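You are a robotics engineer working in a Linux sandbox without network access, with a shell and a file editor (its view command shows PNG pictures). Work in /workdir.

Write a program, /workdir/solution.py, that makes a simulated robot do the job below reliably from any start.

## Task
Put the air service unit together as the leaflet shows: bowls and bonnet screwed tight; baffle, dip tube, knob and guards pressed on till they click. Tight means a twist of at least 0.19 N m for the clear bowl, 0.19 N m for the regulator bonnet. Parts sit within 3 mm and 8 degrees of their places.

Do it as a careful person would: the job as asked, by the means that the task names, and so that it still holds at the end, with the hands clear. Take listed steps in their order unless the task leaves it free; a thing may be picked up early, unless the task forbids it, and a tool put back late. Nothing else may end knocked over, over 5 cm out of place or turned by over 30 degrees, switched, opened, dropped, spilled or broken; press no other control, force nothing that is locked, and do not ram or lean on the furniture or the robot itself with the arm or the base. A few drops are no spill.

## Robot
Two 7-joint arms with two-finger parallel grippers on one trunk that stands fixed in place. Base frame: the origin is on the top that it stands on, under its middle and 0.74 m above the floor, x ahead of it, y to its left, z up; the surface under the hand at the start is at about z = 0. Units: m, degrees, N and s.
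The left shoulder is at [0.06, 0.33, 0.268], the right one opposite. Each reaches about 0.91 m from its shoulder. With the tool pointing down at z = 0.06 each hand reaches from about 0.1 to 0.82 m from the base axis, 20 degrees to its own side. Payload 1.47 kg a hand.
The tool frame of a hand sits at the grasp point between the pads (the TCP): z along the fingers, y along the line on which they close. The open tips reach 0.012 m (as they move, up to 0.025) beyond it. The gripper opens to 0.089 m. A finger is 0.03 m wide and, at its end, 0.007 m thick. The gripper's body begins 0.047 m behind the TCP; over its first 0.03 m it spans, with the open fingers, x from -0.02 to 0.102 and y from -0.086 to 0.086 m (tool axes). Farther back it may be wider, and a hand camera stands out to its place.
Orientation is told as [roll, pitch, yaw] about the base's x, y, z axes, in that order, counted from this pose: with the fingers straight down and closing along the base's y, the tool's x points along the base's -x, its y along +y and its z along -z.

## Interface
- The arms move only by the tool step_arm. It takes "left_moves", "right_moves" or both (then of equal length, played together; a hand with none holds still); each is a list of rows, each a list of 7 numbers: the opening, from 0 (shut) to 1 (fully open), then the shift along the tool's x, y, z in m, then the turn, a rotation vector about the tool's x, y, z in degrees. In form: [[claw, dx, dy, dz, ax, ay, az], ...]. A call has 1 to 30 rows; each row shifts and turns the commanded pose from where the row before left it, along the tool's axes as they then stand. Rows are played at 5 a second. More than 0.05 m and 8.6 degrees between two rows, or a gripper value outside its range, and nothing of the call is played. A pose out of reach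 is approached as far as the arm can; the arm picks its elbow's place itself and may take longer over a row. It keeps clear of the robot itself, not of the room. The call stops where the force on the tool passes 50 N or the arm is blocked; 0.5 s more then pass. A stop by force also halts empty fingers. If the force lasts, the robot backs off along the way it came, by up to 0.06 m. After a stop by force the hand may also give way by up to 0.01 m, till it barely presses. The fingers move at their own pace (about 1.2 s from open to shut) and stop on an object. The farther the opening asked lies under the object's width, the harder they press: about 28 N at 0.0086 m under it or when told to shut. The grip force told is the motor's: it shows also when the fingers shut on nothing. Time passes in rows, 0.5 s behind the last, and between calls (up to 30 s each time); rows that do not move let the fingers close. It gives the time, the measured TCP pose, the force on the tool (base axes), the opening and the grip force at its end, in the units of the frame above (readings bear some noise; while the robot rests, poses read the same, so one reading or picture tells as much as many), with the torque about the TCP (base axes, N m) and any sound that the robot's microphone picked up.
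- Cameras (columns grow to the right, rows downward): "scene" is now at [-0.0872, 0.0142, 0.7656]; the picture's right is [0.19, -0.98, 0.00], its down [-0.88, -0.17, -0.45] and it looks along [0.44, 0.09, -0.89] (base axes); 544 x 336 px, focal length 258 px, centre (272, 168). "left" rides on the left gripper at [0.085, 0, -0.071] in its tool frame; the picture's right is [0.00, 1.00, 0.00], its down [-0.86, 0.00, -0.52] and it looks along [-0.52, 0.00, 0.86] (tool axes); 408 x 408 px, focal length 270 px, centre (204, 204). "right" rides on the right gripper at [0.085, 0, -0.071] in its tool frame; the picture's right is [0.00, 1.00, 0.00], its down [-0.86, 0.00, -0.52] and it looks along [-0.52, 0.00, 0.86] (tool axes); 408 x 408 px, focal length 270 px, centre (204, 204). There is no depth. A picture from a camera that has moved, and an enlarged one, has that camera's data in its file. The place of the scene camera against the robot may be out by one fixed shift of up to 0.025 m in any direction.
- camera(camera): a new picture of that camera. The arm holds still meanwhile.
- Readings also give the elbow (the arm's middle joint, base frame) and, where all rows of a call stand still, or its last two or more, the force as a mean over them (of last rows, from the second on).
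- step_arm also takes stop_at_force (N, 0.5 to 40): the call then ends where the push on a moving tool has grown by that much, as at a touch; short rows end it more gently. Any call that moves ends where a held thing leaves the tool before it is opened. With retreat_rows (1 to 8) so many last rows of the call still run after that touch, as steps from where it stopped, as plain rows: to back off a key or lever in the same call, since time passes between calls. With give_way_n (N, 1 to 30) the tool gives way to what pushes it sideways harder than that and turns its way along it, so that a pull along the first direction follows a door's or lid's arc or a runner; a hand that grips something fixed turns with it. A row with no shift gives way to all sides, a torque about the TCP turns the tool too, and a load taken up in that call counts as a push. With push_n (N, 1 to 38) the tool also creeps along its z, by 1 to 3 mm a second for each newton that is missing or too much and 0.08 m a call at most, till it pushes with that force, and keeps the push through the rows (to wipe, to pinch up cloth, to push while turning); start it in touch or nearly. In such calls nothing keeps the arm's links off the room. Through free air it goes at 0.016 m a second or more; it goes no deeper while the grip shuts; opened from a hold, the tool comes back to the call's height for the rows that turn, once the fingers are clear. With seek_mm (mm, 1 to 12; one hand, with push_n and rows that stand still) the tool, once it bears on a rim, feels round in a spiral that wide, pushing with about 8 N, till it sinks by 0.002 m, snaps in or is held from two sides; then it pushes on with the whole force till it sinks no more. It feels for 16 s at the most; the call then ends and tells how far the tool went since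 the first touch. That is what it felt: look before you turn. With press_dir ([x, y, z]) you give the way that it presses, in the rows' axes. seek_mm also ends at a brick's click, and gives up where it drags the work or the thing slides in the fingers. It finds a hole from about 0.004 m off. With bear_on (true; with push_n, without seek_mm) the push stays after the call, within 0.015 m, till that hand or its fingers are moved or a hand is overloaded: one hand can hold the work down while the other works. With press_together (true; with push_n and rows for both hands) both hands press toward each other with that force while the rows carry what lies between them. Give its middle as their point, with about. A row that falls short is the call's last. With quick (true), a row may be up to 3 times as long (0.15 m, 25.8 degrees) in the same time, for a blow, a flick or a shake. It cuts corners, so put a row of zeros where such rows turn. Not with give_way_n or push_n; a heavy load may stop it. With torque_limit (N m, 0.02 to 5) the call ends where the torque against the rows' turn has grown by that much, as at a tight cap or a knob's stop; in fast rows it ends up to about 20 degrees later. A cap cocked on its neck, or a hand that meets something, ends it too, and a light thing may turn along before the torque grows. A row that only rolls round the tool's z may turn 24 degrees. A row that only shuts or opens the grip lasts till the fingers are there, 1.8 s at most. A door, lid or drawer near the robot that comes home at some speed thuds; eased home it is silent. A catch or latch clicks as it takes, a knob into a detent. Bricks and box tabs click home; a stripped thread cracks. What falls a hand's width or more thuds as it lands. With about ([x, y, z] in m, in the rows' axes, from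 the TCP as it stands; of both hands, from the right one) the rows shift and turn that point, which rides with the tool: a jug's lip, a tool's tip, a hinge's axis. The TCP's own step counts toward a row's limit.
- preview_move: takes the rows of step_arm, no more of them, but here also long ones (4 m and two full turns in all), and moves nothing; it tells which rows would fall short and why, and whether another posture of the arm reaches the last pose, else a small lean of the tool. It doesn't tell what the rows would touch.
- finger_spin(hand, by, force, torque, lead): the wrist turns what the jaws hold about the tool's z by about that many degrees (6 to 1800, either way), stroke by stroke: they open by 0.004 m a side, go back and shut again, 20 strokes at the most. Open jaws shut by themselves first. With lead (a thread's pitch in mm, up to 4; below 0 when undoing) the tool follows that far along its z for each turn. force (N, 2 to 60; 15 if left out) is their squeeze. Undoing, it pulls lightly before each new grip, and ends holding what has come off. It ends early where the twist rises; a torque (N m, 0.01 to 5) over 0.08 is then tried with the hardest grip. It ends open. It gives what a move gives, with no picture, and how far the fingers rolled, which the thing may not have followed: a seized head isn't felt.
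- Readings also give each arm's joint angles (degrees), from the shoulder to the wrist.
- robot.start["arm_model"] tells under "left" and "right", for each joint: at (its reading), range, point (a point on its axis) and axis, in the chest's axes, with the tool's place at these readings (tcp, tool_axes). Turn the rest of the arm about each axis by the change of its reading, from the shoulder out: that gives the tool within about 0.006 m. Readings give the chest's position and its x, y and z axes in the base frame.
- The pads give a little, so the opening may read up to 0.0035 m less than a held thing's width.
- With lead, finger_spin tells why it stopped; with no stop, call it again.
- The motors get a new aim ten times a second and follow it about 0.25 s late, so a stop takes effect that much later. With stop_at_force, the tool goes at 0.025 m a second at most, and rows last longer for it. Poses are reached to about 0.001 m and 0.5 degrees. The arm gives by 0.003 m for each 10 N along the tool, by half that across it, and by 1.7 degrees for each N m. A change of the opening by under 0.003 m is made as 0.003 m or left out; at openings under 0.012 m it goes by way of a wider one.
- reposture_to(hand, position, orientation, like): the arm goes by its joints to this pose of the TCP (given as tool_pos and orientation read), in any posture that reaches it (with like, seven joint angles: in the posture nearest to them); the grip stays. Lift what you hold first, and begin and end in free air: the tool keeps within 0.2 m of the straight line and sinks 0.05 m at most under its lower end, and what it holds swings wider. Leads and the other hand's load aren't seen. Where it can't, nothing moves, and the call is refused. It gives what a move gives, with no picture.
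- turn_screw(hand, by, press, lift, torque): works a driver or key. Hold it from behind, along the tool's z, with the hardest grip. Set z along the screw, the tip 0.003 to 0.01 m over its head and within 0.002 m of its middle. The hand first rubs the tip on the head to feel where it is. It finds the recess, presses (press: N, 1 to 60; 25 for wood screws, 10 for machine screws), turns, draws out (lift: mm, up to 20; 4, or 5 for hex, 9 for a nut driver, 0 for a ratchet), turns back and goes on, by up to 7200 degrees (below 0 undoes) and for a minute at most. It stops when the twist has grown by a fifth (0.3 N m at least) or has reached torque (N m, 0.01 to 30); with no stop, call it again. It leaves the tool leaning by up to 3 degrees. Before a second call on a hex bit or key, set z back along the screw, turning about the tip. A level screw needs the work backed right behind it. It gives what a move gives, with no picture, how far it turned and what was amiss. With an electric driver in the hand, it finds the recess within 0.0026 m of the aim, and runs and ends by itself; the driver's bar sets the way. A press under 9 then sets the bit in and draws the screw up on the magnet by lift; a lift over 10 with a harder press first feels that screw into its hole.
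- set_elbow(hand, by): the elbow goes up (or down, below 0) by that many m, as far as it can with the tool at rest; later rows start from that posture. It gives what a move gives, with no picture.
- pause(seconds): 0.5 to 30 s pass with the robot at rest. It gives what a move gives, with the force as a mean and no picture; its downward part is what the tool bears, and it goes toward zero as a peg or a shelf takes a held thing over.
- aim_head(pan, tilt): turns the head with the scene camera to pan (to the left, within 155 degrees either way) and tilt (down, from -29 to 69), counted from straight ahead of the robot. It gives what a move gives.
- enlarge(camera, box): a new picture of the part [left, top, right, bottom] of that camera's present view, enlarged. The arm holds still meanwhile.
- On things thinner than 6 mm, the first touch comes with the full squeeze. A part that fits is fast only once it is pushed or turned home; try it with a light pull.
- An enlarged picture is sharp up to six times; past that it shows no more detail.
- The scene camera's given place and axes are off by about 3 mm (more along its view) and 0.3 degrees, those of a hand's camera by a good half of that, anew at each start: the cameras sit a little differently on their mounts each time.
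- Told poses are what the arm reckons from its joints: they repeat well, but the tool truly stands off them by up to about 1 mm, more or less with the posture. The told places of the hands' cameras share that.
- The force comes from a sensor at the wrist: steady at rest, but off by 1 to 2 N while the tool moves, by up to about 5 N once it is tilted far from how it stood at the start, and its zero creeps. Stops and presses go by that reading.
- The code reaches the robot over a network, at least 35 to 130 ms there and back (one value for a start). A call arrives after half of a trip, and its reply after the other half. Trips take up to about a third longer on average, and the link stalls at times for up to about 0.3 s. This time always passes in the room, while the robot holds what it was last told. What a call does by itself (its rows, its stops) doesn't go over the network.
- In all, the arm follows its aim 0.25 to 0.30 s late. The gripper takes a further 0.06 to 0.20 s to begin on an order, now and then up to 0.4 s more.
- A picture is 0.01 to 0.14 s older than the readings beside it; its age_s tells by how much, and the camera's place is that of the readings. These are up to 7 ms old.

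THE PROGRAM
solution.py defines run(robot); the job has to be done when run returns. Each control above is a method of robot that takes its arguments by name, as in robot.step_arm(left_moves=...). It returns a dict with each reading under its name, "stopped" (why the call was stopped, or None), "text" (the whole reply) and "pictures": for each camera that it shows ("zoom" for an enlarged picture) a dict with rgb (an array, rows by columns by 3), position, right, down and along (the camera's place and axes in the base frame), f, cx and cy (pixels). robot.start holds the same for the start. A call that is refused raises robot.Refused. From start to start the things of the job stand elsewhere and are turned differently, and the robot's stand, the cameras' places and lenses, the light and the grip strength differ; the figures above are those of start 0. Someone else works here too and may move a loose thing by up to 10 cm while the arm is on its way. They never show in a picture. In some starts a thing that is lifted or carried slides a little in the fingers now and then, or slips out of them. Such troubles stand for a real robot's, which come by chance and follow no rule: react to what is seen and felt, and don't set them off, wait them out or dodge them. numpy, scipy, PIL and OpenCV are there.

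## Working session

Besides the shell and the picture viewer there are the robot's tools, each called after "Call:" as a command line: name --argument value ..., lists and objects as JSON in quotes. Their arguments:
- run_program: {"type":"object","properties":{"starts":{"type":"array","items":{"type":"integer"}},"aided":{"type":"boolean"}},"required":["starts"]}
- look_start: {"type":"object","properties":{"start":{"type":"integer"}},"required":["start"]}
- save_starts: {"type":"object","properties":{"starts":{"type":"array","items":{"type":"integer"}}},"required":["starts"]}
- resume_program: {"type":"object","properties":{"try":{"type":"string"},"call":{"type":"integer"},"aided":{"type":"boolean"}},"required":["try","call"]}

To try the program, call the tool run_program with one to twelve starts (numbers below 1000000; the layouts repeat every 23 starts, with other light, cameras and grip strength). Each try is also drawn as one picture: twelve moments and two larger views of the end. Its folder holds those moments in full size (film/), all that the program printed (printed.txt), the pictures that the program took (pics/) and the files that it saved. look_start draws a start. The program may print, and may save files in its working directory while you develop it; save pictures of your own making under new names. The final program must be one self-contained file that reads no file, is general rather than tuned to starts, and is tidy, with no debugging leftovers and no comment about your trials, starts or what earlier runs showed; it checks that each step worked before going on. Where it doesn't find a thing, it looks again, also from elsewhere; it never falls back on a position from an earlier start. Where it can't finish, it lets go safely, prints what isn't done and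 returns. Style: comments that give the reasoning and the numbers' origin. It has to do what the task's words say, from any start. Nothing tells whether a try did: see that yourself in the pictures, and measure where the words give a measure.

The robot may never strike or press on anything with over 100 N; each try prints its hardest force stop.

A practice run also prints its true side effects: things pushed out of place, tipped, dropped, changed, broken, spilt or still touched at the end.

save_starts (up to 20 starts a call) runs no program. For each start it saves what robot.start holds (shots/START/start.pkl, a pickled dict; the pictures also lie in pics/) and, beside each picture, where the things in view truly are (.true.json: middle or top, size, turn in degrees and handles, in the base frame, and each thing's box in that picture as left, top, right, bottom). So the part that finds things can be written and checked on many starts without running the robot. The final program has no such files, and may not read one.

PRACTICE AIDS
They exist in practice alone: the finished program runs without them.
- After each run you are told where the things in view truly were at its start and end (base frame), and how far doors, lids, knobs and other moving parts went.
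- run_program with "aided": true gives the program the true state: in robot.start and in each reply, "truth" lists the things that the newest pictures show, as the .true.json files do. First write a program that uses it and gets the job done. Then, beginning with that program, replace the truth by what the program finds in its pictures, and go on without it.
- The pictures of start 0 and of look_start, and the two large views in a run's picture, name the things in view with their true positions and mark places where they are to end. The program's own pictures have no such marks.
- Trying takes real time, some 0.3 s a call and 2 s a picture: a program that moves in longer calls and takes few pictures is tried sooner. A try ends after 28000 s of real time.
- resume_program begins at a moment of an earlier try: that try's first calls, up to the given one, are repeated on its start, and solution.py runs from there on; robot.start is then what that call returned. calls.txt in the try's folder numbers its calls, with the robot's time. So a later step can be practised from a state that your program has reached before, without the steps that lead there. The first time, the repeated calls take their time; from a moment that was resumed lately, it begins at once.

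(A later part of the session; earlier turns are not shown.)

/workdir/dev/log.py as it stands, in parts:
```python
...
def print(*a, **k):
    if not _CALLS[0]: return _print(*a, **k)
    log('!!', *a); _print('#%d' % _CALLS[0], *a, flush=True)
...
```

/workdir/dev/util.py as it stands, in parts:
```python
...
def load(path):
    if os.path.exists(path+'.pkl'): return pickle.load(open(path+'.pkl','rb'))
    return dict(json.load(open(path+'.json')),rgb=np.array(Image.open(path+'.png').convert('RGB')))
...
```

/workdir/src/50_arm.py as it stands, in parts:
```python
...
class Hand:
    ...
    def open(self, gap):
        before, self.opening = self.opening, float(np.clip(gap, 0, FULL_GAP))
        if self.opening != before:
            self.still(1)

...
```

View /workdir/runs/026_start5/film.png

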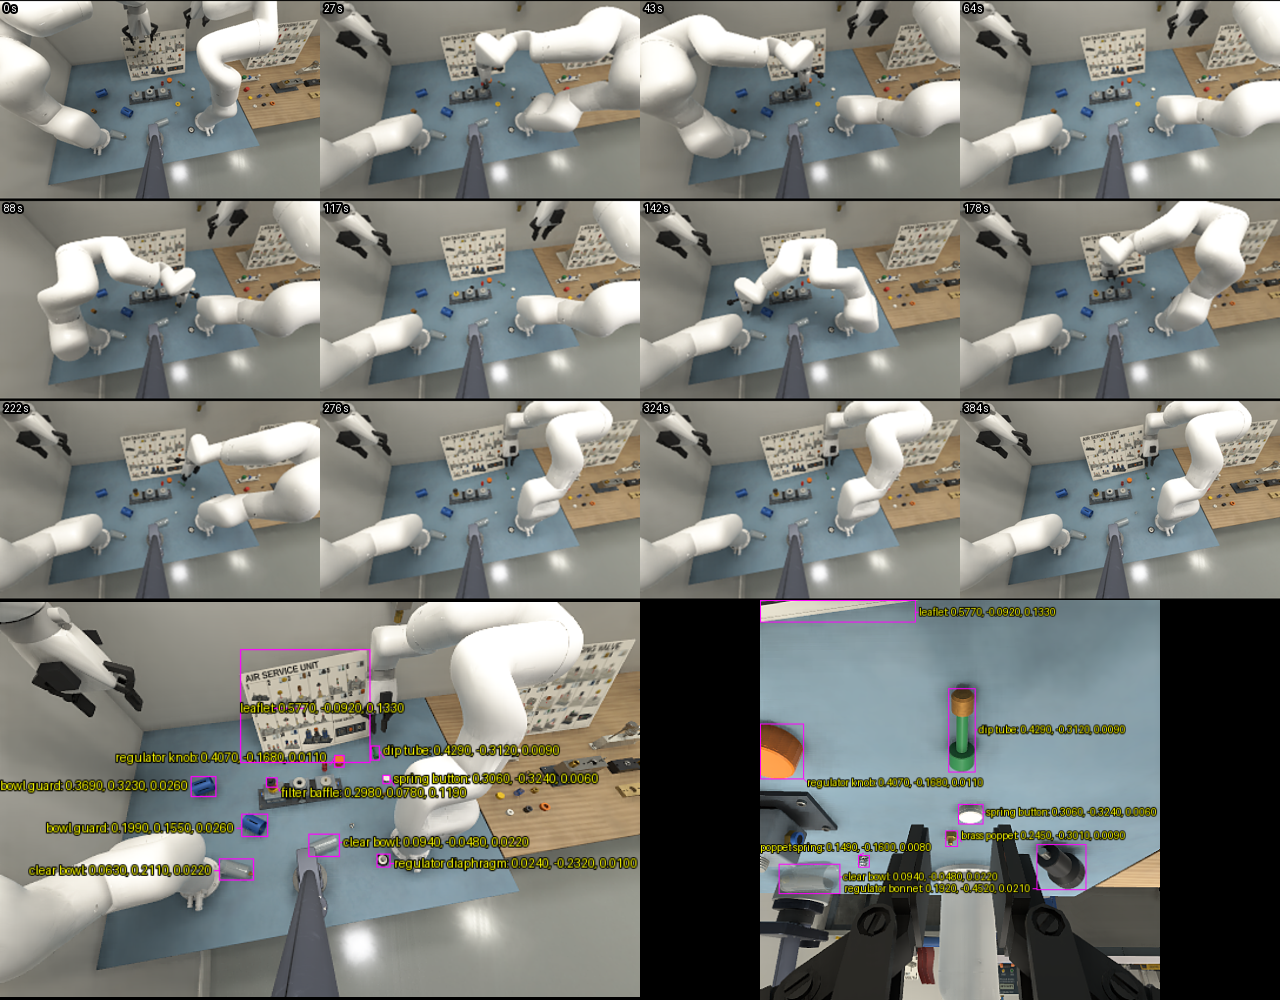

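```bash
cd /workdir && cat dev/util.py && python3 - <<'E'
import json,glob
for s in range(20):
    out=[]
    for cam in ('scene','left','right'):
        fs=glob.glob(f'shots/{s}/pics/*{cam}.true.json')
        if not fs: continue
        t=json.load(open(fs[0])); t=t['things'] if isinstance(t,dict) else t
        out+= [x for x in t if 'leaflet' in x['name'] or 'body' in x['name'] or 'unit' in x['name']]
    seen=set()
    for x in out:
        k=(x['name'],tuple(x['centre']))
        if k in seen: continue
        seen.add(k); print(s,{a:b for a,b in x.items() if a!='box'})
E
```

```text
import pickle,json,glob,os,sys,time
from PIL import Image
def load(path):
    if os.path.exists(path+'.pkl'): return pickle.load(open(path+'.pkl','rb'))
    return dict(json.load(open(path+'.json')),rgb=np.array(Image.open(path+'.png').convert('RGB')))
def dots(pic,pts,col=(255,0,0),im=None):
    im=pic.rgb.copy() if im is None else im
    for u,v in pic.pixels(pts):
        if 0<=u<im.shape[1] and 0<=v<im.shape[0]: im[int(v),int(u)]=col
    return im
def grid(tiles,cols,path='/workdir/pics/a.png',scale=1):
    h=max(t.shape[0] for t in tiles);w=max(t.shape[1] for t in tiles)
    W=np.zeros((h*((len(tiles)+cols-1)//cols),w*cols,3),np.uint8)
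    for k,t in enumerate(tiles): W[k//cols*h:k//cols*h+t.shape[0],k%cols*w:k%cols*w+t.shape[1]]=t
    if scale!=1: W=cv2.resize(W,None,fx=scale,fy=scale,interpolation=cv2.INTER_AREA)
    Image.fromarray(W).save(path)
def label(im,t):
    im=np.ascontiguousarray(im); cv2.putText(im,t,(3,14),0,0.5,(255,0,255)); return im
TRUE={'swirl ring':'swirl ring','filter element':'filter element','filter baffle':'baffle','dip tube':'dip tube','poppet spring':'poppet spring','brass poppet':'poppet','regulator diaphragm':'diaphragm','main spring':'main spring','spring button':'spring button','regulator bonnet':'bonnet','regulator knob':'knob','clear bowl':'bowl','bowl guard':'guard'}
def offline(s,e=None):
    class R: start=dict(s['start'])
    b=Bench(R); b.room=Room(s['origin'],s['axes'])
    for h in b.hands: h.room=b.room
    return b
def restore(b,e):
    for h,q in zip(b.hands,e['postures']): b.link.reply[h.side+'_joint angles']=q
    h=b.hands[e['side']=='right']
    _,_,tcp,tool=h.chain.forward(h.posture)
    b.link.reply[h.side+'_tool_pos']=tcp[0]; b.link.reply[h.side+'_orientation']=Rotation.from_matrix(tool[0]@TOOL_DOWN).as_euler('xyz',degrees=True)
    return h
def all_kinds(): return [v for v in globals().values() if isinstance(v,Kind)]
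def layout(n):
    st=pickle.load(open('/workdir/shots/%d/start.pkl'%n,'rb')); things={}
    for f in glob.glob('/workdir/shots/%d/pics/*.true.json'%n):
        for t in json.load(open(f))['things']: things[t['name'],tuple(t['centre'])]=t
    class R: start=dict(st)
    b=Bench(R); _,o,ax=guess_unit(Picture(st['pictures']['scene']))
    leaf=[t for t in things.values() if t['name']=='leaflet'][0]['centre']
    b.room=Room(np.array([leaf[0]-0.277,leaf[1]-0.0,0]),np.eye(3)); b.room.origin=np.array([0.349 if leaf[0]>0.6 else 0.299, round(o[1]/0.05+0.2)*0.05-0.01,0])
    K={k.name:k for k in all_kinds()}
    for t in things.values():
        if t['name']=='leaflet': continue
        p=Part(K[TRUE[t['name']]]); tilt=min(p.kind.rests,key=lambda r:abs(r-t['tilt']))
        p.axis=turn(Z,t['yaw'])@turn(Y,tilt)@Z; p.base=flat(np.array(t['centre'])-p.axis*p.shape.height/2)+p.shape.lift(p.axis)*Z
        b.room.parts.append(p)
    for h in b.hands: h.room=b.room
    for h in b.hands:
        side=-h.chain.mirror; y=np.clip(b.room.origin[1]+side*0.36,-0.5,0.5)
        spots=[(x,y-side*i,0.40) for i in (0,0.05,0.1) for x in (0.36,0.44)]
        o=h.options(np.array(spots),[leaning(0,0)]*6,least=-1); o.sort(key=lambda q:q[0]+0.15*q[1])
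        h.parked=o[0][2]; b.link.reply[h.side+'_joint angles']=h.parked
    return b
0 {'name': 'leaflet', 'centre': [0.61, 0.165, 0.133], 'size': [0.42, 0.193, 0.265], 'yaw': -90.0, 'tilt': 0, 'foot_top_z': [0.0, 0.265]}
1 {'name': 'leaflet', 'centre': [0.627, -0.06, 0.133], 'size': [0.42, 0.193, 0.265], 'yaw': -90.0, 'tilt': 0, 'foot_top_z': [0.0, 0.265]}
2 {'name': 'leaflet', 'centre': [0.627, -0.01, 0.133], 'size': [0.42, 0.193, 0.265], 'yaw': -90.0, 'tilt': 0, 'foot_top_z': [0.0, 0.265]}
3 {'name': 'leaflet', 'centre': [0.617, 0.033, 0.133], 'size': [0.42, 0.193, 0.265], 'yaw': -89.0, 'tilt': 0, 'foot_top_z': [0.0, 0.265]}
4 {'name': 'leaflet', 'centre': [0.627, 0.04, 0.133], 'size': [0.42, 0.193, 0.265], 'yaw': -90.0, 'tilt': 0, 'foot_top_z': [0.0, 0.265]}
5 {'name': 'leaflet', 'centre': [0.556, -0.091, 0.133], 'size': [0.42, 0.193, 0.265], 'yaw': -88.0, 'tilt': 0, 'foot_top_z': [0.0, 0.265]}
6 {'name': 'leaflet', 'centre': [0.568, -0.141, 0.133], 'size': [0.42, 0.193, 0.265], 'yaw': -89.0, 'tilt': 0, 'foot_top_z': [0.0, 0.265]}
7 {'name': 'leaflet', 'centre': [0.627, 0.04, 0.133], 'size': [0.42, 0.193, 0.265], 'yaw': -90.0, 'tilt': 0, 'foot_top_z': [0.0, 0.265]}
8 {'name': 'leaflet', 'centre': [0.627, 0.04, 0.133], 'size': [0.42, 0.193, 0.265], 'yaw': -90.0, 'tilt': 0, 'foot_top_z': [0.0, 0.265]}
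9 {'name': 'leaflet', 'centre': [0.572, -0.021, 0.133], 'size': [0.42, 0.193, 0.265], 'yaw': -90.0, 'tilt': 0, 'foot_top_z': [0.0, 0.265]}
10 {'name': 'leaflet', 'centre': [0.627, 0.04, 0.133], 'size': [0.42, 0.193, 0.265], 'yaw': -90.0, 'tilt': 0, 'foot_top_z': [0.0, 0.265]}
11 {'name': 'leaflet', 'centre': [0.577, 0.09, 0.133], 'size': [0.42, 0.193, 0.265], 'yaw': -90.0, 'tilt': 0, 'foot_top_z': [0.0, 0.265]}
12 {'name': 'leaflet', 'centre': [0.627, 0.09, 0.133], 'size': [0.42, 0.193, 0.265], 'yaw': -90.0, 'tilt': 0, 'foot_top_z': [0.0, 0.265]}
13 {'name': 'leaflet', 'centre': [0.627, 0.14, 0.133], 'size': [0.42, 0.193, 0.265], 'yaw': -90.0, 'tilt': 0, 'foot_top_z': [0.0, 0.265]}
15 {'name': 'leaflet', 'centre': [0.627, 0.04, 0.133], 'size': [0.42, 0.193, 0.265], 'yaw': -90.0, 'tilt': 0, 'foot_top_z': [0.0, 0.265]}
16 {'name': 'leaflet', 'centre': [0.577, 0.09, 0.133], 'size': [0.42, 0.193, 0.265], 'yaw': -90.0, 'tilt': 0, 'foot_top_z': [0.0, 0.265]}
17 {'name': 'leaflet', 'centre': [0.617, 0.097, 0.133], 'size': [0.42, 0.193, 0.265], 'yaw': -88.0, 'tilt': 0, 'foot_top_z': [0.0, 0.265]}
18 {'name': 'leaflet', 'centre': [0.577, 0.09, 0.133], 'size': [0.42, 0.193, 0.265], 'yaw': -90.0, 'tilt': 0, 'foot_top_z': [0.0, 0.265]}
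19 {'name': 'leaflet', 'centre': [0.627, 0.04, 0.133], 'size': [0.42, 0.193, 0.265], 'yaw': -90.0, 'tilt': 0, 'foot_top_z': [0.0, 0.265]}
```

```bash
cd /workdir && cat src/30_edges.py src/60_setup.py
```

```text
# ---------------------------------------------------------------- pictures and edges

class View:
    """A camera's place and lens; `fix` is its mounting error (shift, turn) in its own axes."""

    def __init__(self, eye, axes, f, middle, size, fix):
        self.told_eye, self.told_axes, self.f = np.array(eye, float), np.array(axes, float), f
        self.middle, self.size = np.array(middle, float), np.array(size)
        self.mount(fix)

    def mount(self, fix):
        self.eye = self.told_eye + self.told_axes @ fix[:3]
        self.axes = self.told_axes @ Rotation.from_rotvec(fix[3:]).as_matrix()

    def shrunk(self, times):
        return View(self.eye, self.axes, self.f / times, self.middle / times, (self.size + times // 2) // times, np.zeros(6))

    def depth(self, points):
        return (points - self.eye) @ self.axes[:, 2]

    def pixels(self, points):
        d = (points - self.eye) @ self.axes
        return self.middle + self.f * d[..., :2] / np.maximum(d[..., 2:], 1e-3)

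    def ground(self, pixels, z=0.0):
        """Where the rays through these pixels meet the level z."""
        d = (np.asarray(pixels, float) - self.middle) / self.f
        rays = np.concatenate([d, np.ones_like(d[..., :1])], -1) @ self.axes.T
        return self.eye + rays * (z - self.eye[2]) / np.minimum(rays[..., 2:], -1e-3)

    def grain(self, point):
        """The size of a pixel at that point, in m."""
        return max(float(self.depth(point)), 0.02) / self.f

    def inside(self, pixels, border=0):
        return ((pixels > border) & (pixels < self.size - border)).all(-1)

    def normals(self, points, tangents):
        at = self.pixels(points)
        along = self.pixels(points + 1e-4 * tangents) - at
        along /= np.linalg.norm(along, axis=1, keepdims=True) + 1e-12
        return at, along[:, ::-1] * [1, -1]

    def visible(self, points, screens):
        """Which points lie in the picture with none of the solids in front of them."""
        seen = self.inside(self.pixels(points), 4) & (self.depth(points) > 0.02)
        if screens and len(points):
            rays = self.eye - points
            rays /= np.linalg.norm(rays, axis=1, keepdims=True)
            way = points[:, None] + rays[:, None] * np.linspace(0.04, 0.37, 44)[:, None] ** 2
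            seen &= distance_to(screens, way, 0.002).min(1) > 0
        return seen

    def patch(self, clouds):
        """The pixels that the hulls of these clouds of points cover."""
        mask = np.zeros(self.size[::-1], np.uint8)
        for cloud in clouds:
            cloud = cloud[self.depth(cloud) > 0.02]
            if len(cloud):
                corners = np.clip(self.pixels(cloud) - 0.5, -2e4, 2e4) * 8
                cv2.fillConvexPoly(mask, cv2.convexHull(corners.round().astype(np.int32)), 1, shift=3)
        return mask > 0

    def silhouette(self, shape, base, axis, above=0.0):
        rings = shape.surface(base, axis, 20)[shape.h[1:-1] >= above]
        return self.patch(np.concatenate([rings[:-1], rings[1:]], 1))

    def box_round(self, points):
        """The smallest enlargement box that shows these points; past six times it gains nothing."""
        at = np.clip(self.pixels(points.reshape(-1, 3)), 0, self.size)
        half = self.size * np.clip(((at.max(0) - at.min(0)) / self.size).max(), 1 / 6, 0.98) / 2
        centre = np.clip((at.max(0) + at.min(0)) / 2, half, self.size - half)
        return [int(round(c)) for c in (*(centre - half), *(centre + half))]


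class Picture(View):
    def __init__(self, told):
        super().__init__(told["position"], np.array([told["right"], told["down"], told["along"]]).T,
                         told["f"], (told["cx"], told["cy"]), told["rgb"].shape[1::-1], np.zeros(6))
        self.rgb = told["rgb"]
        self.smooth = cv2.GaussianBlur(self.rgb.astype(np.float32), (0, 0), 0.8)

    def colours(self, pixels):
        at = np.asarray(pixels - 0.5, np.float32).reshape(len(pixels), -1, 2)
        found = cv2.remap(self.smooth, at, None, cv2.INTER_LINEAR, borderMode=cv2.BORDER_REPLICATE)
        return found.reshape(*pixels.shape[:-1], 3)

    def edges(self, at, normals, width):
        """Offset along each normal to the likeliest edge within `width` pixels, and its contrast."""
        t = np.arange(-width - 1, width + 1.01, 0.5)
        line = at[:, None] + t[:, None] * normals[:, None]
        sideways = (normals[:, ::-1] * [1, -1])[:, None]
        seen = sum(self.colours(line + k * sideways) for k in (-1.5, 0, 1.5)) / 3
        slope = np.linalg.norm(seen[:, 2:] - seen[:, :-2], axis=2)
        t = t[2:-2]
        left, mid, right = slope[:, :-2], slope[:, 1:-1], slope[:, 2:]
        # Past some contrast an edge is simply there, and the nearer one wins over a brighter one.
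        merit = (mid >= left) * (mid > right) * mid / (mid + 6) * np.exp(-(t / width) ** 2)
        best = (np.arange(len(at)), merit.argmax(1))
        bend = np.minimum(left[best] - 2 * mid[best] + right[best], -1e-6)
        offset = t[best[1]] + np.clip(0.25 * (left[best] - right[best]) / bend, -0.25, 0.25)
        return offset, mid[best] * (merit[best] > 0)

    def slopes(self):
        """The products of the slopes to the right and downward, summed over the colours."""
        gx, gy = (cv2.Sobel(self.smooth, cv2.CV_32F, *d, scale=1 / 8) for d in ((1, 0), (0, 1)))
        return (gx * gx).sum(2), (gx * gy).sum(2), (gy * gy).sum(2)

    def edge_maps(self):
        """How much of an edge there is at each pixel, for twelve directions of its normal."""
        xx, xy, yy = self.slopes()
        across = [np.sqrt(np.maximum(xx * math.cos(a) ** 2 + xy * math.sin(2 * a) + yy * math.sin(a) ** 2, 0))
                  for a in np.arange(12) * np.pi / 12]
        maps = [np.maximum(across[k] - across[k - 6], 0) for k in range(12)]
        return [cv2.GaussianBlur(cv2.dilate(m / (m + 4), np.ones((3, 3))), (0, 0), 1.2) for m in maps]

    def best_shift(self, maps, points, tangents, reach):
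        """The shift in pixels, up to `reach`, that lays these edges best on the picture's."""
        at, normals = self.normals(points, tangents)
        keep = self.inside(at, 2)
        slots = np.round(np.arctan2(normals[:, 1], normals[:, 0]) * 12 / np.pi).astype(int) % 12
        padded = [np.pad(m, reach, constant_values=0.1) for m in maps]
        votes = np.zeros((2 * reach + 1,) * 2, np.float32)
        for (u, v), k in zip(at[keep].astype(int), slots[keep]):
            votes += padded[k][v:v + 2 * reach + 1, u:u + 2 * reach + 1]
        v, u = np.unravel_index(votes.argmax(), votes.shape)
        return np.array([u - reach, v - reach]), votes[v, u] / max(len(at), 1)


def shifts(directions, sigma):
    return [(np.concatenate([d, np.zeros(3)]), sigma) for d in directions]


def turns(directions, degrees):
    return [(np.concatenate([np.zeros(3), d]), math.radians(degrees)) for d in directions]


def fit_edges(pictures, model, pivot, freedoms, widths=(6, 4, 3, 2, 2)):
    """Move a rigid model onto the pictures' edges.

    model(picture, shift, rotation) gives its visible edge points and tangents after it was
    turned about `pivot` and shifted; `freedoms` are the motions allowed, each with how far it is
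    likely to go. Returns the shift, the rotation and the share of the edges that were found.
    """
    twists = np.array([twist * sigma for twist, sigma in freedoms])
    amount, share = np.zeros(len(twists)), 0.0
    for width in widths:
        motion = amount @ twists
        normal, pull, hits = np.eye(len(twists)), -amount, []
        for picture in pictures:
            points, tangents = model(picture, motion[:3], Rotation.from_rotvec(motion[3:]).as_matrix())
            if len(points) < 8:
                continue
            at, normals = picture.normals(points, tangents)
            offset, contrast = picture.edges(at, normals, width)
            arms = points - pivot - motion[:3]
            slopes = np.stack([((picture.pixels(points + 1e-3 * (t[:3] + np.cross(t[3:], arms))) - at)
                                * normals).sum(1) / 1e-3 for t in twists], 1)
            weight = contrast / (contrast + 6) / (1 + (2.5 * offset / width) ** 2) ** 2
            normal += slopes.T @ (weight[:, None] * slopes)
            pull = pull + slopes.T @ (weight * offset)
            hits.append((contrast > 3) & (np.abs(offset) < 1.5))
        amount = amount + np.linalg.solve(normal, pull)
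        share = float(np.concatenate(hits).mean()) if hits else 0.0
    motion = amount @ twists
    return motion[:3], Rotation.from_rotvec(motion[3:]).as_matrix(), share


def fit_shape(pictures, shape, base, axis, freedoms, screens=(), **how):
    """The pose near (base, axis) at which a turned shape fits the pictures, and how well."""
    pivot = base + axis * shape.height / 2

    def model(picture, shift, rotation):
        points, tangents = shape.outline(pivot + shift + rotation @ (base - pivot), rotation @ axis,
                                         picture.eye, 3 * picture.grain(pivot))
        seen = picture.visible(points, screens)
        return points[seen], tangents[seen]

    shift, rotation, share = fit_edges(pictures, model, pivot, freedoms, **how)
    return pivot + shift + rotation @ (base - pivot), rotation @ axis, share


def search_shape(picture, shape, base, axis, reach, yaws=(0,)):
    """Slide (and turn) a shape over the level it rests on to where its outline fits best."""
    pivot, maps, tries = base + axis * shape.height / 2, picture.edge_maps(), []
    for yaw in yaws:
        turned = turn(Z, yaw) @ axis
        edges = shape.outline(pivot - turned * shape.height / 2, turned, picture.eye, 4 * picture.grain(pivot))
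        shift, merit = picture.best_shift(maps, *edges, int(reach / picture.grain(pivot)))
        tries.append((merit, picture.ground(picture.pixels(pivot) + shift, pivot[2]), turned))
    _, pivot, axis = max(tries, key=lambda t: t[0])
    return pivot - axis * shape.height / 2, axis


# ---------------------------------------------------------------- finding the unit

def guess_unit(picture):
    """Lay the picture flat on the level of the unit's top and match that top (three pale blocks
    with bright bosses, dark joints between them). Returns the match, the origin and the axes."""
    pitch = 0.002
    points = np.stack(np.broadcast_arrays(np.arange(0.05, 0.75, pitch)[:, None], np.arange(-0.6, 0.6, pitch), BLOCK_TOP), -1)
    grey = np.log(picture.colours(picture.pixels(points)).mean(2) + 20)
    offsets = np.stack(np.broadcast_arrays(np.arange(-45, 46)[:, None], np.arange(-70, 71), 0), -1) * pitch
    matches = []
    for yaw in range(-32, 33, 4):
        x, y, _ = np.abs(offsets @ turn(Z, yaw)).transpose(2, 0, 1)
        pattern = np.where((y > 0.034) & (y < 0.055), -1.5, 0.0)
        pattern[np.hypot(x, np.minimum(y, np.abs(y - STATION_Y["filter"]))) < 0.015] = 0.3
        mask = ((x < 0.024) & (y < 0.118)).astype(np.float32)
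        match = cv2.matchTemplate(grey, pattern.astype(np.float32), cv2.TM_CCOEFF_NORMED, mask=mask)
        match[~np.isfinite(match) | (match > 1)] = 0
        row, column = np.unravel_index(match.argmax(), match.shape)
        matches.append((match[row, column], flat(points[row + 45, column + 70]), turn(Z, yaw)))
    return max(matches, key=lambda match: match[0])


def fit_unit(room, picture, reach):
    """Where the picture puts the unit, within `reach` of the room's idea: origin, axes, share of edges."""
    top = room.rim_centre("regulator")
    pitch = 3 * picture.grain(top)
    plate = polygon_edges(room.place(PLATE * [[1, 1, 1], [1, -1, 1], [-1, -1, 1], [-1, 1, 1], [1, 1, 1]]), 2 * pitch)
    edges = np.vstack([np.hstack(plate)[picture.visible(plate[0], room.unit_solids()[1:])]]
                      + [np.hstack(room.rim_edges(name, pitch)) for name in STATION_Y])
    edges = edges[picture.visible(edges[:, :3], [])]
    maps, tries = picture.edge_maps(), []
    for yaw in (-3, -1.5, 0, 1.5, 3):
        turned = turn(Z, yaw)
        arms, tangents = (edges[:, :3] - top) @ turned.T, edges[:, 3:] @ turned.T
        shift, merit = picture.best_shift(maps, top + arms, tangents, int(reach / picture.grain(top)))
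        tries.append((merit, picture.ground(picture.pixels(top) + shift, top[2]), turned, arms, tangents))
    _, found, turned, arms, tangents = max(tries, key=lambda t: t[0])
    freedoms = shifts([X, Y], 0.005) + shifts([unit(top - picture.eye)], 0.01) + turns([Z], 2)
    shift, rotation, share = fit_edges([picture], lambda _, s, r: (found + s + arms @ r.T, tangents @ r.T),
                                       found, freedoms, widths=(8, 6, 4, 3, 2, 2))
    return found + shift + room.origin - top, rotation @ turned @ room.axes, share


def sight_station(room, name, picture):
    """The pixel at which the middle of a station's rim shows, or None."""
    centre = room.rim_centre(name)
    points, tangents = room.rim_edges(name, 3 * picture.grain(centre))
    shift, _ = picture.best_shift(picture.edge_maps(), points, tangents, int(0.008 / picture.grain(centre)))
    start = picture.ground(picture.pixels(centre) + shift, centre[2]) - centre
    shift, _, share = fit_edges([picture], lambda _, s, r: (points + start + s, tangents), centre,
                                shifts([X, Y, Z], 0.005), widths=(8, 6, 4, 3, 2))
    return picture.pixels(centre + start + shift) if share > 0.5 else None


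def adjust_camera(room, sightings):
    """Find together a hand camera's mounting error and the unit's place, from sightings of the
    stations. The priors are the told accuracy (2 mm, 0.2 degrees) and a table at z = 0."""
    sigma = np.array([0.002] * 3 + [math.radians(0.2)] * 3 + [0.03, 0.03, 0.0007, 3])
    origin, axes = flat(room.origin), room.axes

    def misses(state):
        fix, shift, (yaw,) = np.split(state * sigma, [6, 9])
        room.origin, room.axes = origin + shift, turn(Z, yaw) @ axes
        found = []
        for name, picture, pixel in sightings:
            picture.mount(fix)
            centre = room.rim_centre(name)
            found += list((picture.pixels(centre) - pixel) * picture.grain(centre) / (0.25 * MM))
        return np.concatenate([found, state])

    state = least_squares(misses, np.zeros(10)).x
    return (state * sigma)[:6], np.abs(misses(state)[:-10]).max() * 0.25 * MM
```

```bash
cd /workdir && cat src/55_seeing.py
```

```text
# ---------------------------------------------------------------- telling the parts apart

def grown(mask, pixels):
    size = 2 * max(1, round(pixels)) + 1
    return cv2.dilate(mask.astype(np.uint8), cv2.getStructuringElement(cv2.MORPH_ELLIPSE, (size, size))) > 0


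def open_mat(picture, hand):
    """The pixels in which bare mat would show, were it not for the loose parts."""
    room, (width, height) = hand.room, picture.size
    pixels = np.stack(np.meshgrid(np.arange(width), np.arange(height)), -1) + 0.5
    ground = room.local(picture.ground(pixels))[..., :2]
    on_mat = ((ground > room.mat[0] + 0.015) & (ground < room.mat[1] - 0.015)).all(-1)
    clouds = [solid.points() for solid in room.fixed_solids() + hand.robot_solids()]
    for centre, radius in zip(*(np.concatenate(both) for both in zip(hand.body(), hand.other.body()))):
        if norm(centre - picture.eye) > radius + 0.03:
            clouds.append(centre + 1.1 * radius * circle(centre - picture.eye, 12))
    clouds += hand.in_the_way() + hand.other.in_the_way()
    return on_mat & ~grown(picture.patch(clouds), 0.003 / picture.grain(flat(picture.eye)))


def off_colour(picture, free):
    """The pixels whose hue is not the mat's, holes filled. Shadows keep the hue, and even a clear
    bowl greys it by 0.08; light and lens shade it slowly, which a quadratic takes up."""
    hue = np.log(picture.smooth + 12) @ [[-1, -1], [0, 2], [1, -1]]
    v, u = np.mgrid[-1:1:free.shape[0] * 1j, -1:1:free.shape[1] * 1j]
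    terms = np.stack([1 + 0 * u, u, v, u * u, u * v, v * v], -1)
    if free.sum() < 500:
        return np.zeros_like(free)
    off = np.linalg.norm(hue - np.median(hue[free], 0), axis=2)
    for _ in range(3):
        mat = free & (off <= max(0.03, np.percentile(off[free], 55)))
        known = terms[mat][::7]
        fit = np.linalg.solve(known.T @ known + np.diag([0, 1, 1, 9, 9, 9]), known.T @ hue[mat][::7])
        off = np.linalg.norm(hue - terms @ fit, axis=2)
    return binary_fill_holes(free & (off > 0.025 + 2 * np.median(off[mat])))


def colour_masks(picture, mat):
    """The pixels that are red, warm (orange to yellow), green, blue, or dark beside the mat."""
    hue, saturation, value = cv2.split(cv2.cvtColor(picture.smooth, cv2.COLOR_RGB2HSV))
    tint = np.digitize(hue, [12, 75, 175, 290]) % 4
    tinted = (saturation > np.where(tint == 3, 0.5, 0.22)) & (value > 45)   # the mat itself is a pale blue
    masks = {name: tinted & (tint == k) for k, name in enumerate(("red", "warm", "green", "blue"))}
    return masks | dict(dark=~tinted & (value < 0.55 * np.median(value[mat])))


def overlap(picture, blob, free, shape, base, axis, above):
    """How well a part in this pose covers the blob and nothing else; also its silhouette."""
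    silhouette = picture.silhouette(shape, base, axis, above)
    shown = silhouette & free
    if shown.sum() < 0.5 * silhouette.sum():
        return 0.0, shown
    return (shown & blob).sum() / max((shown | blob).sum(), 1), shown


def best_poses(picture, blob, free, shape, tilt, above):
    """The pose at this tilt in which the shape covers the blob best, and the best that points
    the other way: overlap, base, axis."""
    small = picture.shrunk(3)
    blob, free = blob[1::3, 1::3], free[1::3, 1::3]
    middle, along = np.argwhere(blob).mean(0)[::-1] + 0.5, (above + shape.height) / 2

    def pose(yaw):
        axis = turn(Z, yaw) @ turn(Y, tilt) @ Z
        level = shape.lift(axis) + axis[2] * along
        base = small.ground(middle, level) - axis * along
        for _ in range(2):
            _, shown = overlap(small, blob, free, shape, base, axis, above)
            if shown.any():
                base = base + small.ground(middle, level) - small.ground(np.argwhere(shown).mean(0)[::-1] + 0.5, level)
        return overlap(small, blob, free, shape, base, axis, above)[0], base, axis

    if tilt % 180 == 0:
        return [pose(0)]
    yaws = sorted(range(0, 360, 15), key=lambda yaw: -pose(yaw)[0])
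    other = next(yaw for yaw in yaws if 100 < abs(yaw - yaws[0]) < 260)
    return [max((pose(yaw + off) for off in (-7, -3.5, 0, 3.5, 7)), key=lambda found: found[0]) for yaw in (yaws[0], other)]


def on_table(axis):
    """The ways in which a resting part's pose can be out."""
    return shifts([X, Y], 0.004) + (turns([Z], 6) if abs(axis[2]) < 0.99 else [])


def recognise(picture, blob, free, mat, kinds, screens):
    """The kind and resting pose that explain a blob best: (merit, kind, base, axis). An outline
    often fits more than one pose, so those that parts are put out in get a lead."""
    colours = colour_masks(picture, mat)
    shares, warm = {name: mask[blob].mean() for name, mask in colours.items()}, colours["warm"] & blob
    poses = [(*pose, kind, tilt, above) for kind in kinds if kind.likeness(shares) > 0.2 for tilt in kind.rests
             for above in {0, 0 if tilt else kind.clear}
             for pose in best_poses(picture, blob, free, kind.shape, tilt, above)[:1 if kind.reversible else 2]]
    merits = [(0, None, None, None)]
    for cover, base, axis, kind, tilt, above in sorted(poses, key=lambda pose: -pose[0])[:8]:
        if cover > 0.5:
            base, axis, share = fit_shape([picture], kind.shape, base, axis, on_table(axis), screens, widths=(10, 7, 5, 3, 2))
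            cover = overlap(picture, blob, free, kind.shape, base, axis, above)[0]
            merit = (2 * cover + share + kind.likeness(shares)) / 4 - (0.06 if tilt and kind.shape.height < 0.05 else 0)
            if kind.brass:
                # Seen end on, a bowl's outline is the same either way round, but its drain shows.
                brass = grown(picture.silhouette(kind.shape, base, axis, kind.brass), 0.004 / picture.grain(base))
                merit -= 0.15 * (1 - min(1, (warm & brass).sum() * picture.grain(base) ** 2 / 25e-6))
            merits.append((merit, kind, base, axis))
    return max(merits, key=lambda merit: merit[0])


def close_up(hand, middle, radius):
    return hand.look(middle + radius * circle(middle - hand.view().eye, 8))


def in_sight(hand, part, base, axis):
    """Whether nothing stands between the hand's camera and a part."""
    return hand.view().visible(spaced(base, base + axis * part.shape.height, 3), hand.room.solids(part)).all()


def measure(hand, part):
    """A resting part's pose by an enlarged picture, or None if its outline isn't within 6 mm."""
    picture = close_up(hand, part.middle(), 0.012 + 0.55 * part.shape.diagonal)
    yaws = (0,) if abs(part.axis[2]) > 0.99 else (-4, 0, 4)
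    base, axis = search_shape(picture, part.shape, part.base, part.axis, 0.006, yaws)
    screens = hand.fingers() + hand.room.solids(part)
    base, axis, share = fit_shape([picture], part.shape, base, axis, on_table(axis), screens, widths=(8, 6, 4, 3, 2))
    log("measure", part.kind.name, (base - part.base) * 1000, angle(axis, part.axis), share, base * 1000)
    return (base, axis) if share > 0.4 else None


def in_view(picture, part, free):
    """Whether most of the part shows, and not at so flat an angle that it merges with others."""
    silhouette = part.silhouette(picture)
    return (picture.inside(picture.pixels(part.shape.surface(part.base, part.axis))).all()
            and (silhouette & free).sum() > 0.6 * silhouette.sum() and angle(picture.eye - part.middle(), Z) < 55)


def seems_in_place(picture, part, marks, free):
    """Whether the part's outline is filled and has mat round it."""
    grain, silhouette = picture.grain(part.middle()), part.silhouette(picture)
    shown = part.silhouette(picture, part.kind.clear if part.axis[2] > 0.99 else 0) & free
    slack = 0.003 / grain + 1
    halo = grown(silhouette, slack + 0.004 / grain) & ~grown(silhouette, slack) & free
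    return marks[shown].sum() >= 0.6 * shown.sum() and marks[halo].sum() <= 0.35 * halo.sum()


def blobs(mask):
    count, labels = cv2.connectedComponents(mask.astype(np.uint8))
    return [labels == k for k in range(1, count)]


def known_patch(picture, parts):
    mask = np.zeros(picture.size[::-1], bool)
    for part in parts:
        mask |= grown(part.silhouette(picture), 0.003 / picture.grain(part.middle()) + 1)
    return mask


def look_round(hand):
    """Bring the places of the loose parts up to date with what this hand's camera shows, and tell
    whether any has changed."""
    room, picture = hand.room, hand.look()
    free = open_mat(picture, hand)
    marks = off_colour(picture, free)
    places, seen = [part.base for part in room.parts], [part for part in room.loose() if in_view(picture, part, free)]
    for part in seen:
        if not seems_in_place(picture, part, marks, free) and measure(hand, part) is None:
            log("not in place", part.kind.name, part.base)
            part.lose()
    for blob in blobs(marks & ~known_patch(picture, room.loose())):
        spots = picture.ground(np.argwhere(blob)[:, ::-1] + 0.5, 0.01)
        centre = spots.mean(0)
        radius = np.linalg.norm(spots - centre, axis=1).max()
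        # It may be a part that is missing or, near the hand, one that was moved here from out of sight.
        candidates = [part for part in room.parts if part.base is None]
        if norm(flat(centre - hand.pose[0])) < 0.12:
            candidates += [part for part in room.loose() if part not in seen and norm(part.middle() - centre) < 0.14]
        # The smallest part covers 170 square mm.
        if candidates and blob.sum() * picture.grain(centre) ** 2 > 60e-6 and radius < 0.1:
            kind, base, axis = identify(hand, centre, radius, 0.72)
            for part in [part for part in candidates if part.kind is kind][:1]:
                part.base, part.axis = base, axis
    return any(part.base is not place for part, place in zip(room.parts, places))


def identify(hand, centre, radius, least, skip=None):
    """Take a closer look at a blob: its kind, base and axis if they fit with the least merit."""
    picture = close_up(hand, centre, 0.012 + 1.4 * radius)
    free = open_mat(picture, hand)
    marks = off_colour(picture, free)
    mat = free & ~marks
    free &= ~known_patch(picture, hand.room.loose(skip))
    near = picture.patch([centre + radius * circle(Z, 12)])
    blob = max(blobs(marks & free), key=lambda blob: (blob & near).sum(), default=None)
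    if blob is not None and blob.sum() > 200 and mat.any():
        kinds = list(dict.fromkeys(part.kind for part in hand.room.parts))
        merit, kind, base, axis = recognise(picture, blob, free, mat, kinds, hand.fingers())
        # A piece of a big part can pass for a small one, so a blob that is cut off has to fit better.
        rim = grown(np.pad(blob, 2), 2) & ~np.pad(blob, 2)
        cut = 1 - np.pad(free, 2)[rim].mean()
        log("identify" if skip is None else "second look", centre, radius, merit, cut, kind and kind.name, base, axis)
        keep_blob(picture, blob, free, mat, hand)
        if merit > least + 0.4 * cut:
            return kind, base, axis
    return None, None, None


def second_look(hand, part):
    """Whether a picture from close by agrees on what a part is and which way it points."""
    kind, base, axis = identify(hand, part.middle(), part.shape.diagonal / 2, 0.8, part)
    if kind is None or kind is part.kind and (angle(axis, part.axis) < 30 or kind.reversible and angle(axis, part.axis) > 150):
        return True
    part.lose()
    if kind is part.kind:
        part.base, part.axis = base, axis
    return False


class GripMarks:
    """The edges that a held part shows across the hand camera's picture. Light and background
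    change as it is carried, but the edges keep their pixels unless it moves in the fingers."""

    def __init__(self, hand):
        kind, (base, axis) = hand.part.kind, hand.held()
        middle = base + axis * kind.shape.height / 2
        self.box = hand.view().box_round(middle + (0.012 + 0.55 * kind.shape.diagonal) * circle(middle - hand.view().eye, 8))
        picture = hand.look(box=self.box)
        self.grain = picture.grain(middle)
        # Through a clear part the background shows, so only its brass counts.
        mask = grown(picture.silhouette(kind.shape, base, axis, kind.brass if kind.clear else 0), 3)
        between = np.abs(np.arange(picture.size[0]) - picture.pixels(middle)[0]) < 0.4 * hand.gap / self.grain
        mask &= between | ~picture.patch([finger.points() for finger in hand.fingers()])
        xx, xy, yy = picture.slopes()
        slots = np.round(np.arctan2(2 * xy, xx - yy) * 6 / np.pi).astype(int) % 12
        crest = (yy > 9) & (yy >= np.roll(yy, 1, 0)) & (yy > np.roll(yy, -1, 0))
        self.rows, self.columns = np.nonzero(mask & crest & (np.abs(slots - 6) <= 3))
        self.slots = slots[self.rows, self.columns]
        self.full = self.found(picture, np.zeros(1, int))[0]
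        keep(picture, hand.part, hand)

    def found(self, picture, shifts_down):
        rows = np.clip(self.rows + shifts_down[:, None], 0, picture.size[1] - 1)
        return np.array(picture.edge_maps())[self.slots, rows, self.columns].sum(1)

    def moved(self, hand):
        """Whether most of the edges are gone, or are found better 1.5 to 8 mm up or down."""
        picture, reach = hand.look(box=self.box), int(0.008 / self.grain)
        offsets = np.arange(-reach, reach + 1)
        found, away = self.found(picture, offsets) / max(self.full, 1), np.abs(offsets) * self.grain
        here, elsewhere = found[away < 0.5 * MM + self.grain / 2].max(), found[away > 1.5 * MM].max()
        log("in hand", hand.part.kind.name, len(self.rows), here, elsewhere, offsets[found.argmax()] * self.grain * 1000, hand.gap * 1000, true_in_hand(hand))
        keep(picture, hand.part, hand)
        return len(self.rows) > 30 and here < max(0.4, elsewhere - 0.08)
```

```bash
cd /workdir && for s in 1 2 4 6; do echo "== $s"; grep -A14 "sits guard" runs/026_start$s/log.txt | grep -E "touch|press |sits guard|50 N" | cut -c1-200; done
```

```text
== 1
#567 sits guard [0.6173, -0.4553, 0.0992] 0.9913 TRUE [0.1657, -0.8767] z[57.0, 121.0] tilt 180
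#571 touch [0.0657, -0.1767, 0.6344] False 0.0449
#572 press 14 [0.8657, -0.9767, 0.2344] [-4.8, 4.8, 19.0] [0.0, 0.6, 150.2] 0.0444
#573 press 18 [0.8657, -0.9767, 0.2344] [-2.2, 3.8, 16.6] [0.1, 0.7, 150.2] 0.0444
#574 press 22 [0.8657, -0.9767, -0.0656] [-4.9, 4.1, 22.3] [0.1, 0.7, 150.2] 0.0449
#575 press 26 [0.6657, -0.8767, -0.9656] [-4.5, 4.6, 25.8] [0.1, 0.9, 150.2] 0.0449
#578 sits guard [0.1603, -0.7024, 0.3235] 0.9370 TRUE [0.1657, -0.8767] z[56.0, 120.0] tilt 180
#646 sits guard [0.1452, 0.5368, 0.3746] 0.9070 TRUE [0.1173, 0.6249] z[57.0, 121.0] tilt 0
#651 touch [0.1173, 0.0249, 0.9625] False 0.0449
#652 press 14 [1.32, 0.82, 0.66] [-3.6, -2.9, 15.4] [0.1, 0.1, -30.2] 0.0449
#653 press 18 [1.52, 1.42, -0.74] [-1.2, 0.6, 6.6] [-0.3, -0.1, -30.3] 0.0455
#656 sits guard [-0.2173, 0.6116, 0.7142] 0.8663 TRUE [0.1173, 0.6249] z[56.0, 120.0] tilt 0
== 2
#600 sits guard [0.4441, -0.037, -0.1899] 0.8953 TRUE [-1.19, 0.19] z[57.0, 121.0] tilt 0
#604 touch [0.01, -0.41, 1.29] False 0.0449
#605 press 14 [0.81, -1.01, -0.11] [-4.5, 2.3, 18.0] [-0.1, 0.1, -150.1] 0.0460
#606 press 18 [0.6146, -0.8101, -0.7107] [-5.5, 4.5, 23.5] [-0.3, -0.1, -150.1] 0.0472
#609 sits guard [-0.2724, -0.2223, 0.5613] 0.9341 TRUE [-1.19, 0.19] z[56.0, 120.0] tilt 0
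#650 sits guard [0.2007, 0.0915, 0.339] 0.8924 TRUE [-0.71, 1.19] z[57.0, 121.0] tilt 0
#654 touch [0.89, 0.59, 1.29] False 0.0449
#655 press 14 [1.09, 0.19, 0.39] [-2.7, 6.9, 12.7] [-0.1, 0.0, 30.1] 0.0456
#656 press 18 [1.39, -0.41, 0.29] [-2.7, 6.3, 7.8] [0.5, -0.2, 30.0] 0.0464
#657 press 22 [1.89, -1.51, -1.11] [-5.9, 10.9, 23.0] [0.7, -0.3, 30.0] 0.0484
#660 sits guard [0.0643, 0.4833, 0.6974] 0.8779 TRUE [-0.71, 1.19] z[56.0, 120.0] tilt 0
== 4
#574 sits guard [0.2124, -0.5082, -0.412] 0.9494 
#578 touch [0.3046, -0.1758, 0.4825] False 0.0448
#579 press 14 [0.7046, -0.3758, 0.1825] [-6.3, 5.9, 18.9] [0.0, 0.0, -135.1] 0.0440
#580 press 18 [0.3046, -0.2758, -0.4175] [-3.1, 4.1, 17.6] [0.1, 0.1, -135.1] 0.0435
#583 sits guard [0.141, -0.4249, 0.2975] 0.9739 
#628 sits guard [0.0368, 0.6527, 0.1562] 0.9506 
#632 touch [0.07, 0.37, 1.29] False 0.0448
#633 press 14 [0.3723, 0.4749, -0.0071] [-3.5, -4.0, 14.6] [0.0, -0.1, -30.2] 0.0440
#634    ~ step_arm 1187.2000 [0.3484, -0.0478, 0.1472] F [0.4, 0.9, 1.0] gap 0.0440 row 3 (right hand): the force on the tool passed its limit at 50 N (the readings are from after the stop); the comma
#635    ~ step_arm 1188.6000 [0.3483, -0.048, 0.147] F [0.8, 0.8, 0.3] gap 0.0883  ['stops so far: 1, the hardest at 50 N']
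#636 sits guard [0.1576, 0.5492, 0.5935] 0.9366 
#637    ~ reposture_to 1191.7000 [0.3598, -0.3279, 0.4004] F [0.9, 0.9, 0.1] gap 0.0883  ['stops so far: 1, the hardest at 50 N']
== 6
#667 sits guard [0.1643, -0.1093, -0.5195] 0.9104 TRUE [0.0819, 0.4302] z[57.0, 121.0] tilt 180
#671 touch [0.2819, 0.2302, 0.8996] False 0.0451
#672 press 14 [0.08, 0.33, -1.5] [-2.0, -2.5, 13.0] [0.2, 0.0, -45.0] 0.0491
#675 sits guard [0.1622, -0.2453, 0.3567] 0.9419 TRUE [0.0819, -0.5698] z[56.0, 120.0] tilt 180
#717 sits guard [-0.075, 0.2274, -0.4658] 0.8771 TRUE [0.213, 0.1124] z[57.0, 121.0] tilt 0
#721 touch [0.313, -0.3876, 0.7426] False 0.0448
#722 press 14 [0.01, -1.09, 0.24] [-2.7, 5.0, 15.0] [-0.4, 0.2, 59.8] 0.0448
#723 press 18 [0.11, -1.19, 0.14] [-4.2, 7.8, 18.5] [-0.3, 0.1, 59.8] 0.0448
#724 press 22 [0.31, -1.29, -0.56] [-4.3, 8.6, 21.6] [-0.1, 0.1, 59.8] 0.0448
#727 sits guard [0.2611, 0.478, -0.6676] 0.8629 TRUE [0.213, 0.1124] z[56.0, 120.0] tilt 0
```

```bash
cd /workdir && for s in 1 2 4 6; do echo "== $s"; grep -E -B7 "!!" runs/026_start$s/log.txt | cut -c1-230; done
```

```text
== 1
#584 measure guard [0.3065, -0.8033, 0.0] 0.0232 0.9386 [209.96, 187.04, 25.6]
#586 measure guard [0.0029, 0.1295, 0.0] 0.1295 0.9941 [209.96, 187.17, 25.6]
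#588 gripped guard 51.3000 51.2000 20.7 [-0.2789, 0.7078, 0.8671] [-0.3, 0.4, -0.5]
#591 in hand guard 2451 0.4090 0.6665 -6.5899 51.3000 TRUE [8.0, 1.0, 22.1] tilt 123/90
#592 slid guard
#592 REFUSED reposture_to was refused: it found no way there; nothing moved [0.1977, 0.1077, 0.1448] [0.0, 75.0, -90.0] [106.44, 33.47, -35.0, 114.11, -8.35, 108.5, 155.74]
#596    ~ step_arm 1073.1000 [0.1975, 0.1077, 0.0904] F [0.3, 0.6, -1.2] gap 0.0425 row 11 (left hand): the held thing left the tool; the commanded pose is now the measured one []
#597 !! guard: something is in the way of the guard
== 2
#166 measure baffle [-0.0412, -0.6545, 0.0] 0.0000 0.9675 [265.81, 228.83, 0.0]
#168 gripped baffle 17.9000 18.0000 20.5 [0.6919, -0.0301, -0.0] [0.5, 0.0, 0.5]
#171 in hand baffle 1330 0.7971 0.5037 0.0000 17.9000 TRUE [0.0, -1.0, -0.2] tilt 0/0
#173 in hand baffle 1330 0.8081 0.5263 0.0000 17.9000 TRUE [-0.3, -1.1, 0.1] tilt 0/0
#175    ~ step_arm 190.1000 [0.3486, 0.079, 0.1476] F [0.3, -0.1, 0.5] gap 0.0175 row 12 (right hand): FORCE []
#175 lowered baffle [0.12, 0.49, 4.93] [0.3, -0.1, 0.5] [0.0, 0.03, 0.01]
#176 eased [0.52, 0.89, 4.73] [-0.6, -1.5, 7.9] [0.0, 0.1, -135.0]
#177 !! baffle: the baffle does not go down
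--
#498 spun 1074.0000 [348.7, 78.0, 132.2] [0.2, 0.2, -155.6]
#501 sits bowl [0.339, -0.3974, -0.3489] 0.9715 TRUE [-0.2221, -0.2572] z[56.0, 155.0] tilt 0
#501 plan bowl left 2.7733 45 -45 [31.65, 0.0, 41.79] 44.0000 [-52.09, -38.37, 0.0, 174.41, 35.33, 77.67, -145.41]
#506 measure bowl [2.49, 0.27, 0.0] 3.9580 0.1226 [245.52, 286.28, 22.0]
#506 not in place bowl [0.243, 0.286, 0.022]
#507 identify [0.3955, 0.2039, 0.01] 0.0163 0 0.1901 None None None
#508 identify [0.3117, 0.2972, 0.01] 0.0636 0.8629 0.1470 bowl [0.3477, 0.2943, 0.022] [-0.9886, 0.1504, 0.0]
#508 !! bowl: things are not where they seemed to be
== 4
#153    ~ step_arm 170.4000 [0.3471, 0.1285, 0.1515] F [-3.5, 1.0, 14.8] gap 0.0000  ['heard: snap']
#153 press 14 [-0.0954, 0.0242, -0.5587] [-3.5, 1.0, 14.8] [0.4, -0.2, -120.2] 0.0000
#156 sits baffle [0.1139, -0.9883, 0.0558] 0.9412 TRUE [0.8046, -0.4758] z[110.0, 127.0] tilt 0
#156 plan dip tube right 2.4611 -30 64 [-38.45, 0.0, 45.75] 14.0000 [-6.78, -0.98, 0.0, 143.02, 53.84, 28.45, 83.52]
#161 second look [0.5324, -0.3245, 0.009] 0.0316 0.9575 0.0000 dip tube [0.5534, -0.304, 0.0111] [-0.7207, -0.6897, -0.0698]
#162 measure dip tube [-0.8746, -0.1035, 0.0] 0.1826 0.9966 [553.2, -304.0, 11.08]
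#164 measure dip tube [-9.32, -6.88, 0.0] 4.3428 0.0212 [543.88, -310.88, 11.08]
#165 !! dip tube: the dip tube is not where it was
--
#323    ~ step_arm 409.8000 [0.3478, 0.0402, 0.1439] F [0.4, 0.0, 0.3] gap 0.0260 row 13 (right hand): FORCE []
#323 lowered spring button [-0.1053, 0.3378, -0.3905] [0.4, 0.0, 0.3] [0.0, 0.06, 0.02]
#327 sits spring button [0.3004, 0.6651, 0.6867] 1.0000 TRUE [-0.057, -0.1251] z[117.0, 128.0] tilt 0
#327 plan bonnet left 1.5687 -30 69 [-46.47, 0.0, 32.1] 35.0000 [72.48, 41.71, 0.0, 82.05, -35.47, 42.01, -105.23]
#334 measure bonnet [-9.38, -1.81, 0.0] 4.0920 0.1943 [376.29, -348.17, 27.51]
#334 not in place bonnet [0.3857, -0.3464, 0.0275]
#335 identify [0.366, -0.3611, 0.01] 0.0828 0.9558 0.0000 bonnet [0.376, -0.3667, 0.0275] [-0.8564, 0.4921, -0.1564]
#335 !! bonnet: things are not where they seemed to be
== 6
#84 identify [0.0774, 0.1935, 0.01] 0.0715 0.3762 0.5298 bowl [0.0612, 0.2426, 0.022] [0.1873, -0.9823, 0.0]
#88 identify [0.5106, -0.3572, 0.01] 0.0685 0.6901 0.6415 bowl [0.5472, -0.3793, 0.022] [-0.7301, 0.6834, 0.0]
#89 identify [0.4167, -0.1255, 0.01] 0.0370 0.9245 0.0000 dip tube [0.442, -0.1157, 0.0111] [-0.9328, -0.3536, -0.0698]
#89 plan swirl ring right 0.0635 0 None [0.0, 0.0, 27.12] 34.0000 [68.88, 2.11, 0.0, 134.38, -0.0, 43.51, 23.91]
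#93 second look [0.2155, 0.0724, 0.005] 0.0177 0.9340 0.0000 swirl ring [0.2161, 0.0727, 0.0] [0.0, 0.0, 1.0]
#94 measure swirl ring [0.3078, 0.196, 0.0] 0.0000 0.9735 [215.83, 72.61, 0.0]
#96 measure swirl ring [6.78, 0.42, 0.0] 0.0000 0.0000 [222.61, 73.03, 0.0]
#97 !! swirl ring: the swirl ring is not where it was
--
#171 measure baffle [0.1315, -0.3684, 0.0] 0.0000 0.8161 [148.15, 130.19, 0.0]
#173 gripped baffle 18.1000 18.0000 21.6 [-1.35, 0.71, -0.4] [0.0, -0.2, 0.1]
#176 in hand baffle 983 0.8833 0.4559 0.1595 18.1000 TRUE [-0.7, 0.3, -0.3] tilt 0/0
#178 in hand baffle 983 0.8723 0.4998 0.1595 18.1000 TRUE [-0.3, -0.2, -0.4] tilt 1/0
#180    ~ step_arm 202.3000 [0.2971, -0.0204, 0.1476] F [0.1, -0.4, 0.0] gap 0.0181 row 11 (right hand): FORCE []
#180 lowered baffle [0.26, -0.04, 5.52] [0.1, -0.4, 0.0] [0.02, -0.02, 0.01]
#181 eased [0.56, -0.04, 5.12] [-0.6, -1.7, 7.2] [0.1, 0.0, 135.1]
#182 !! baffle: the baffle does not go down
```

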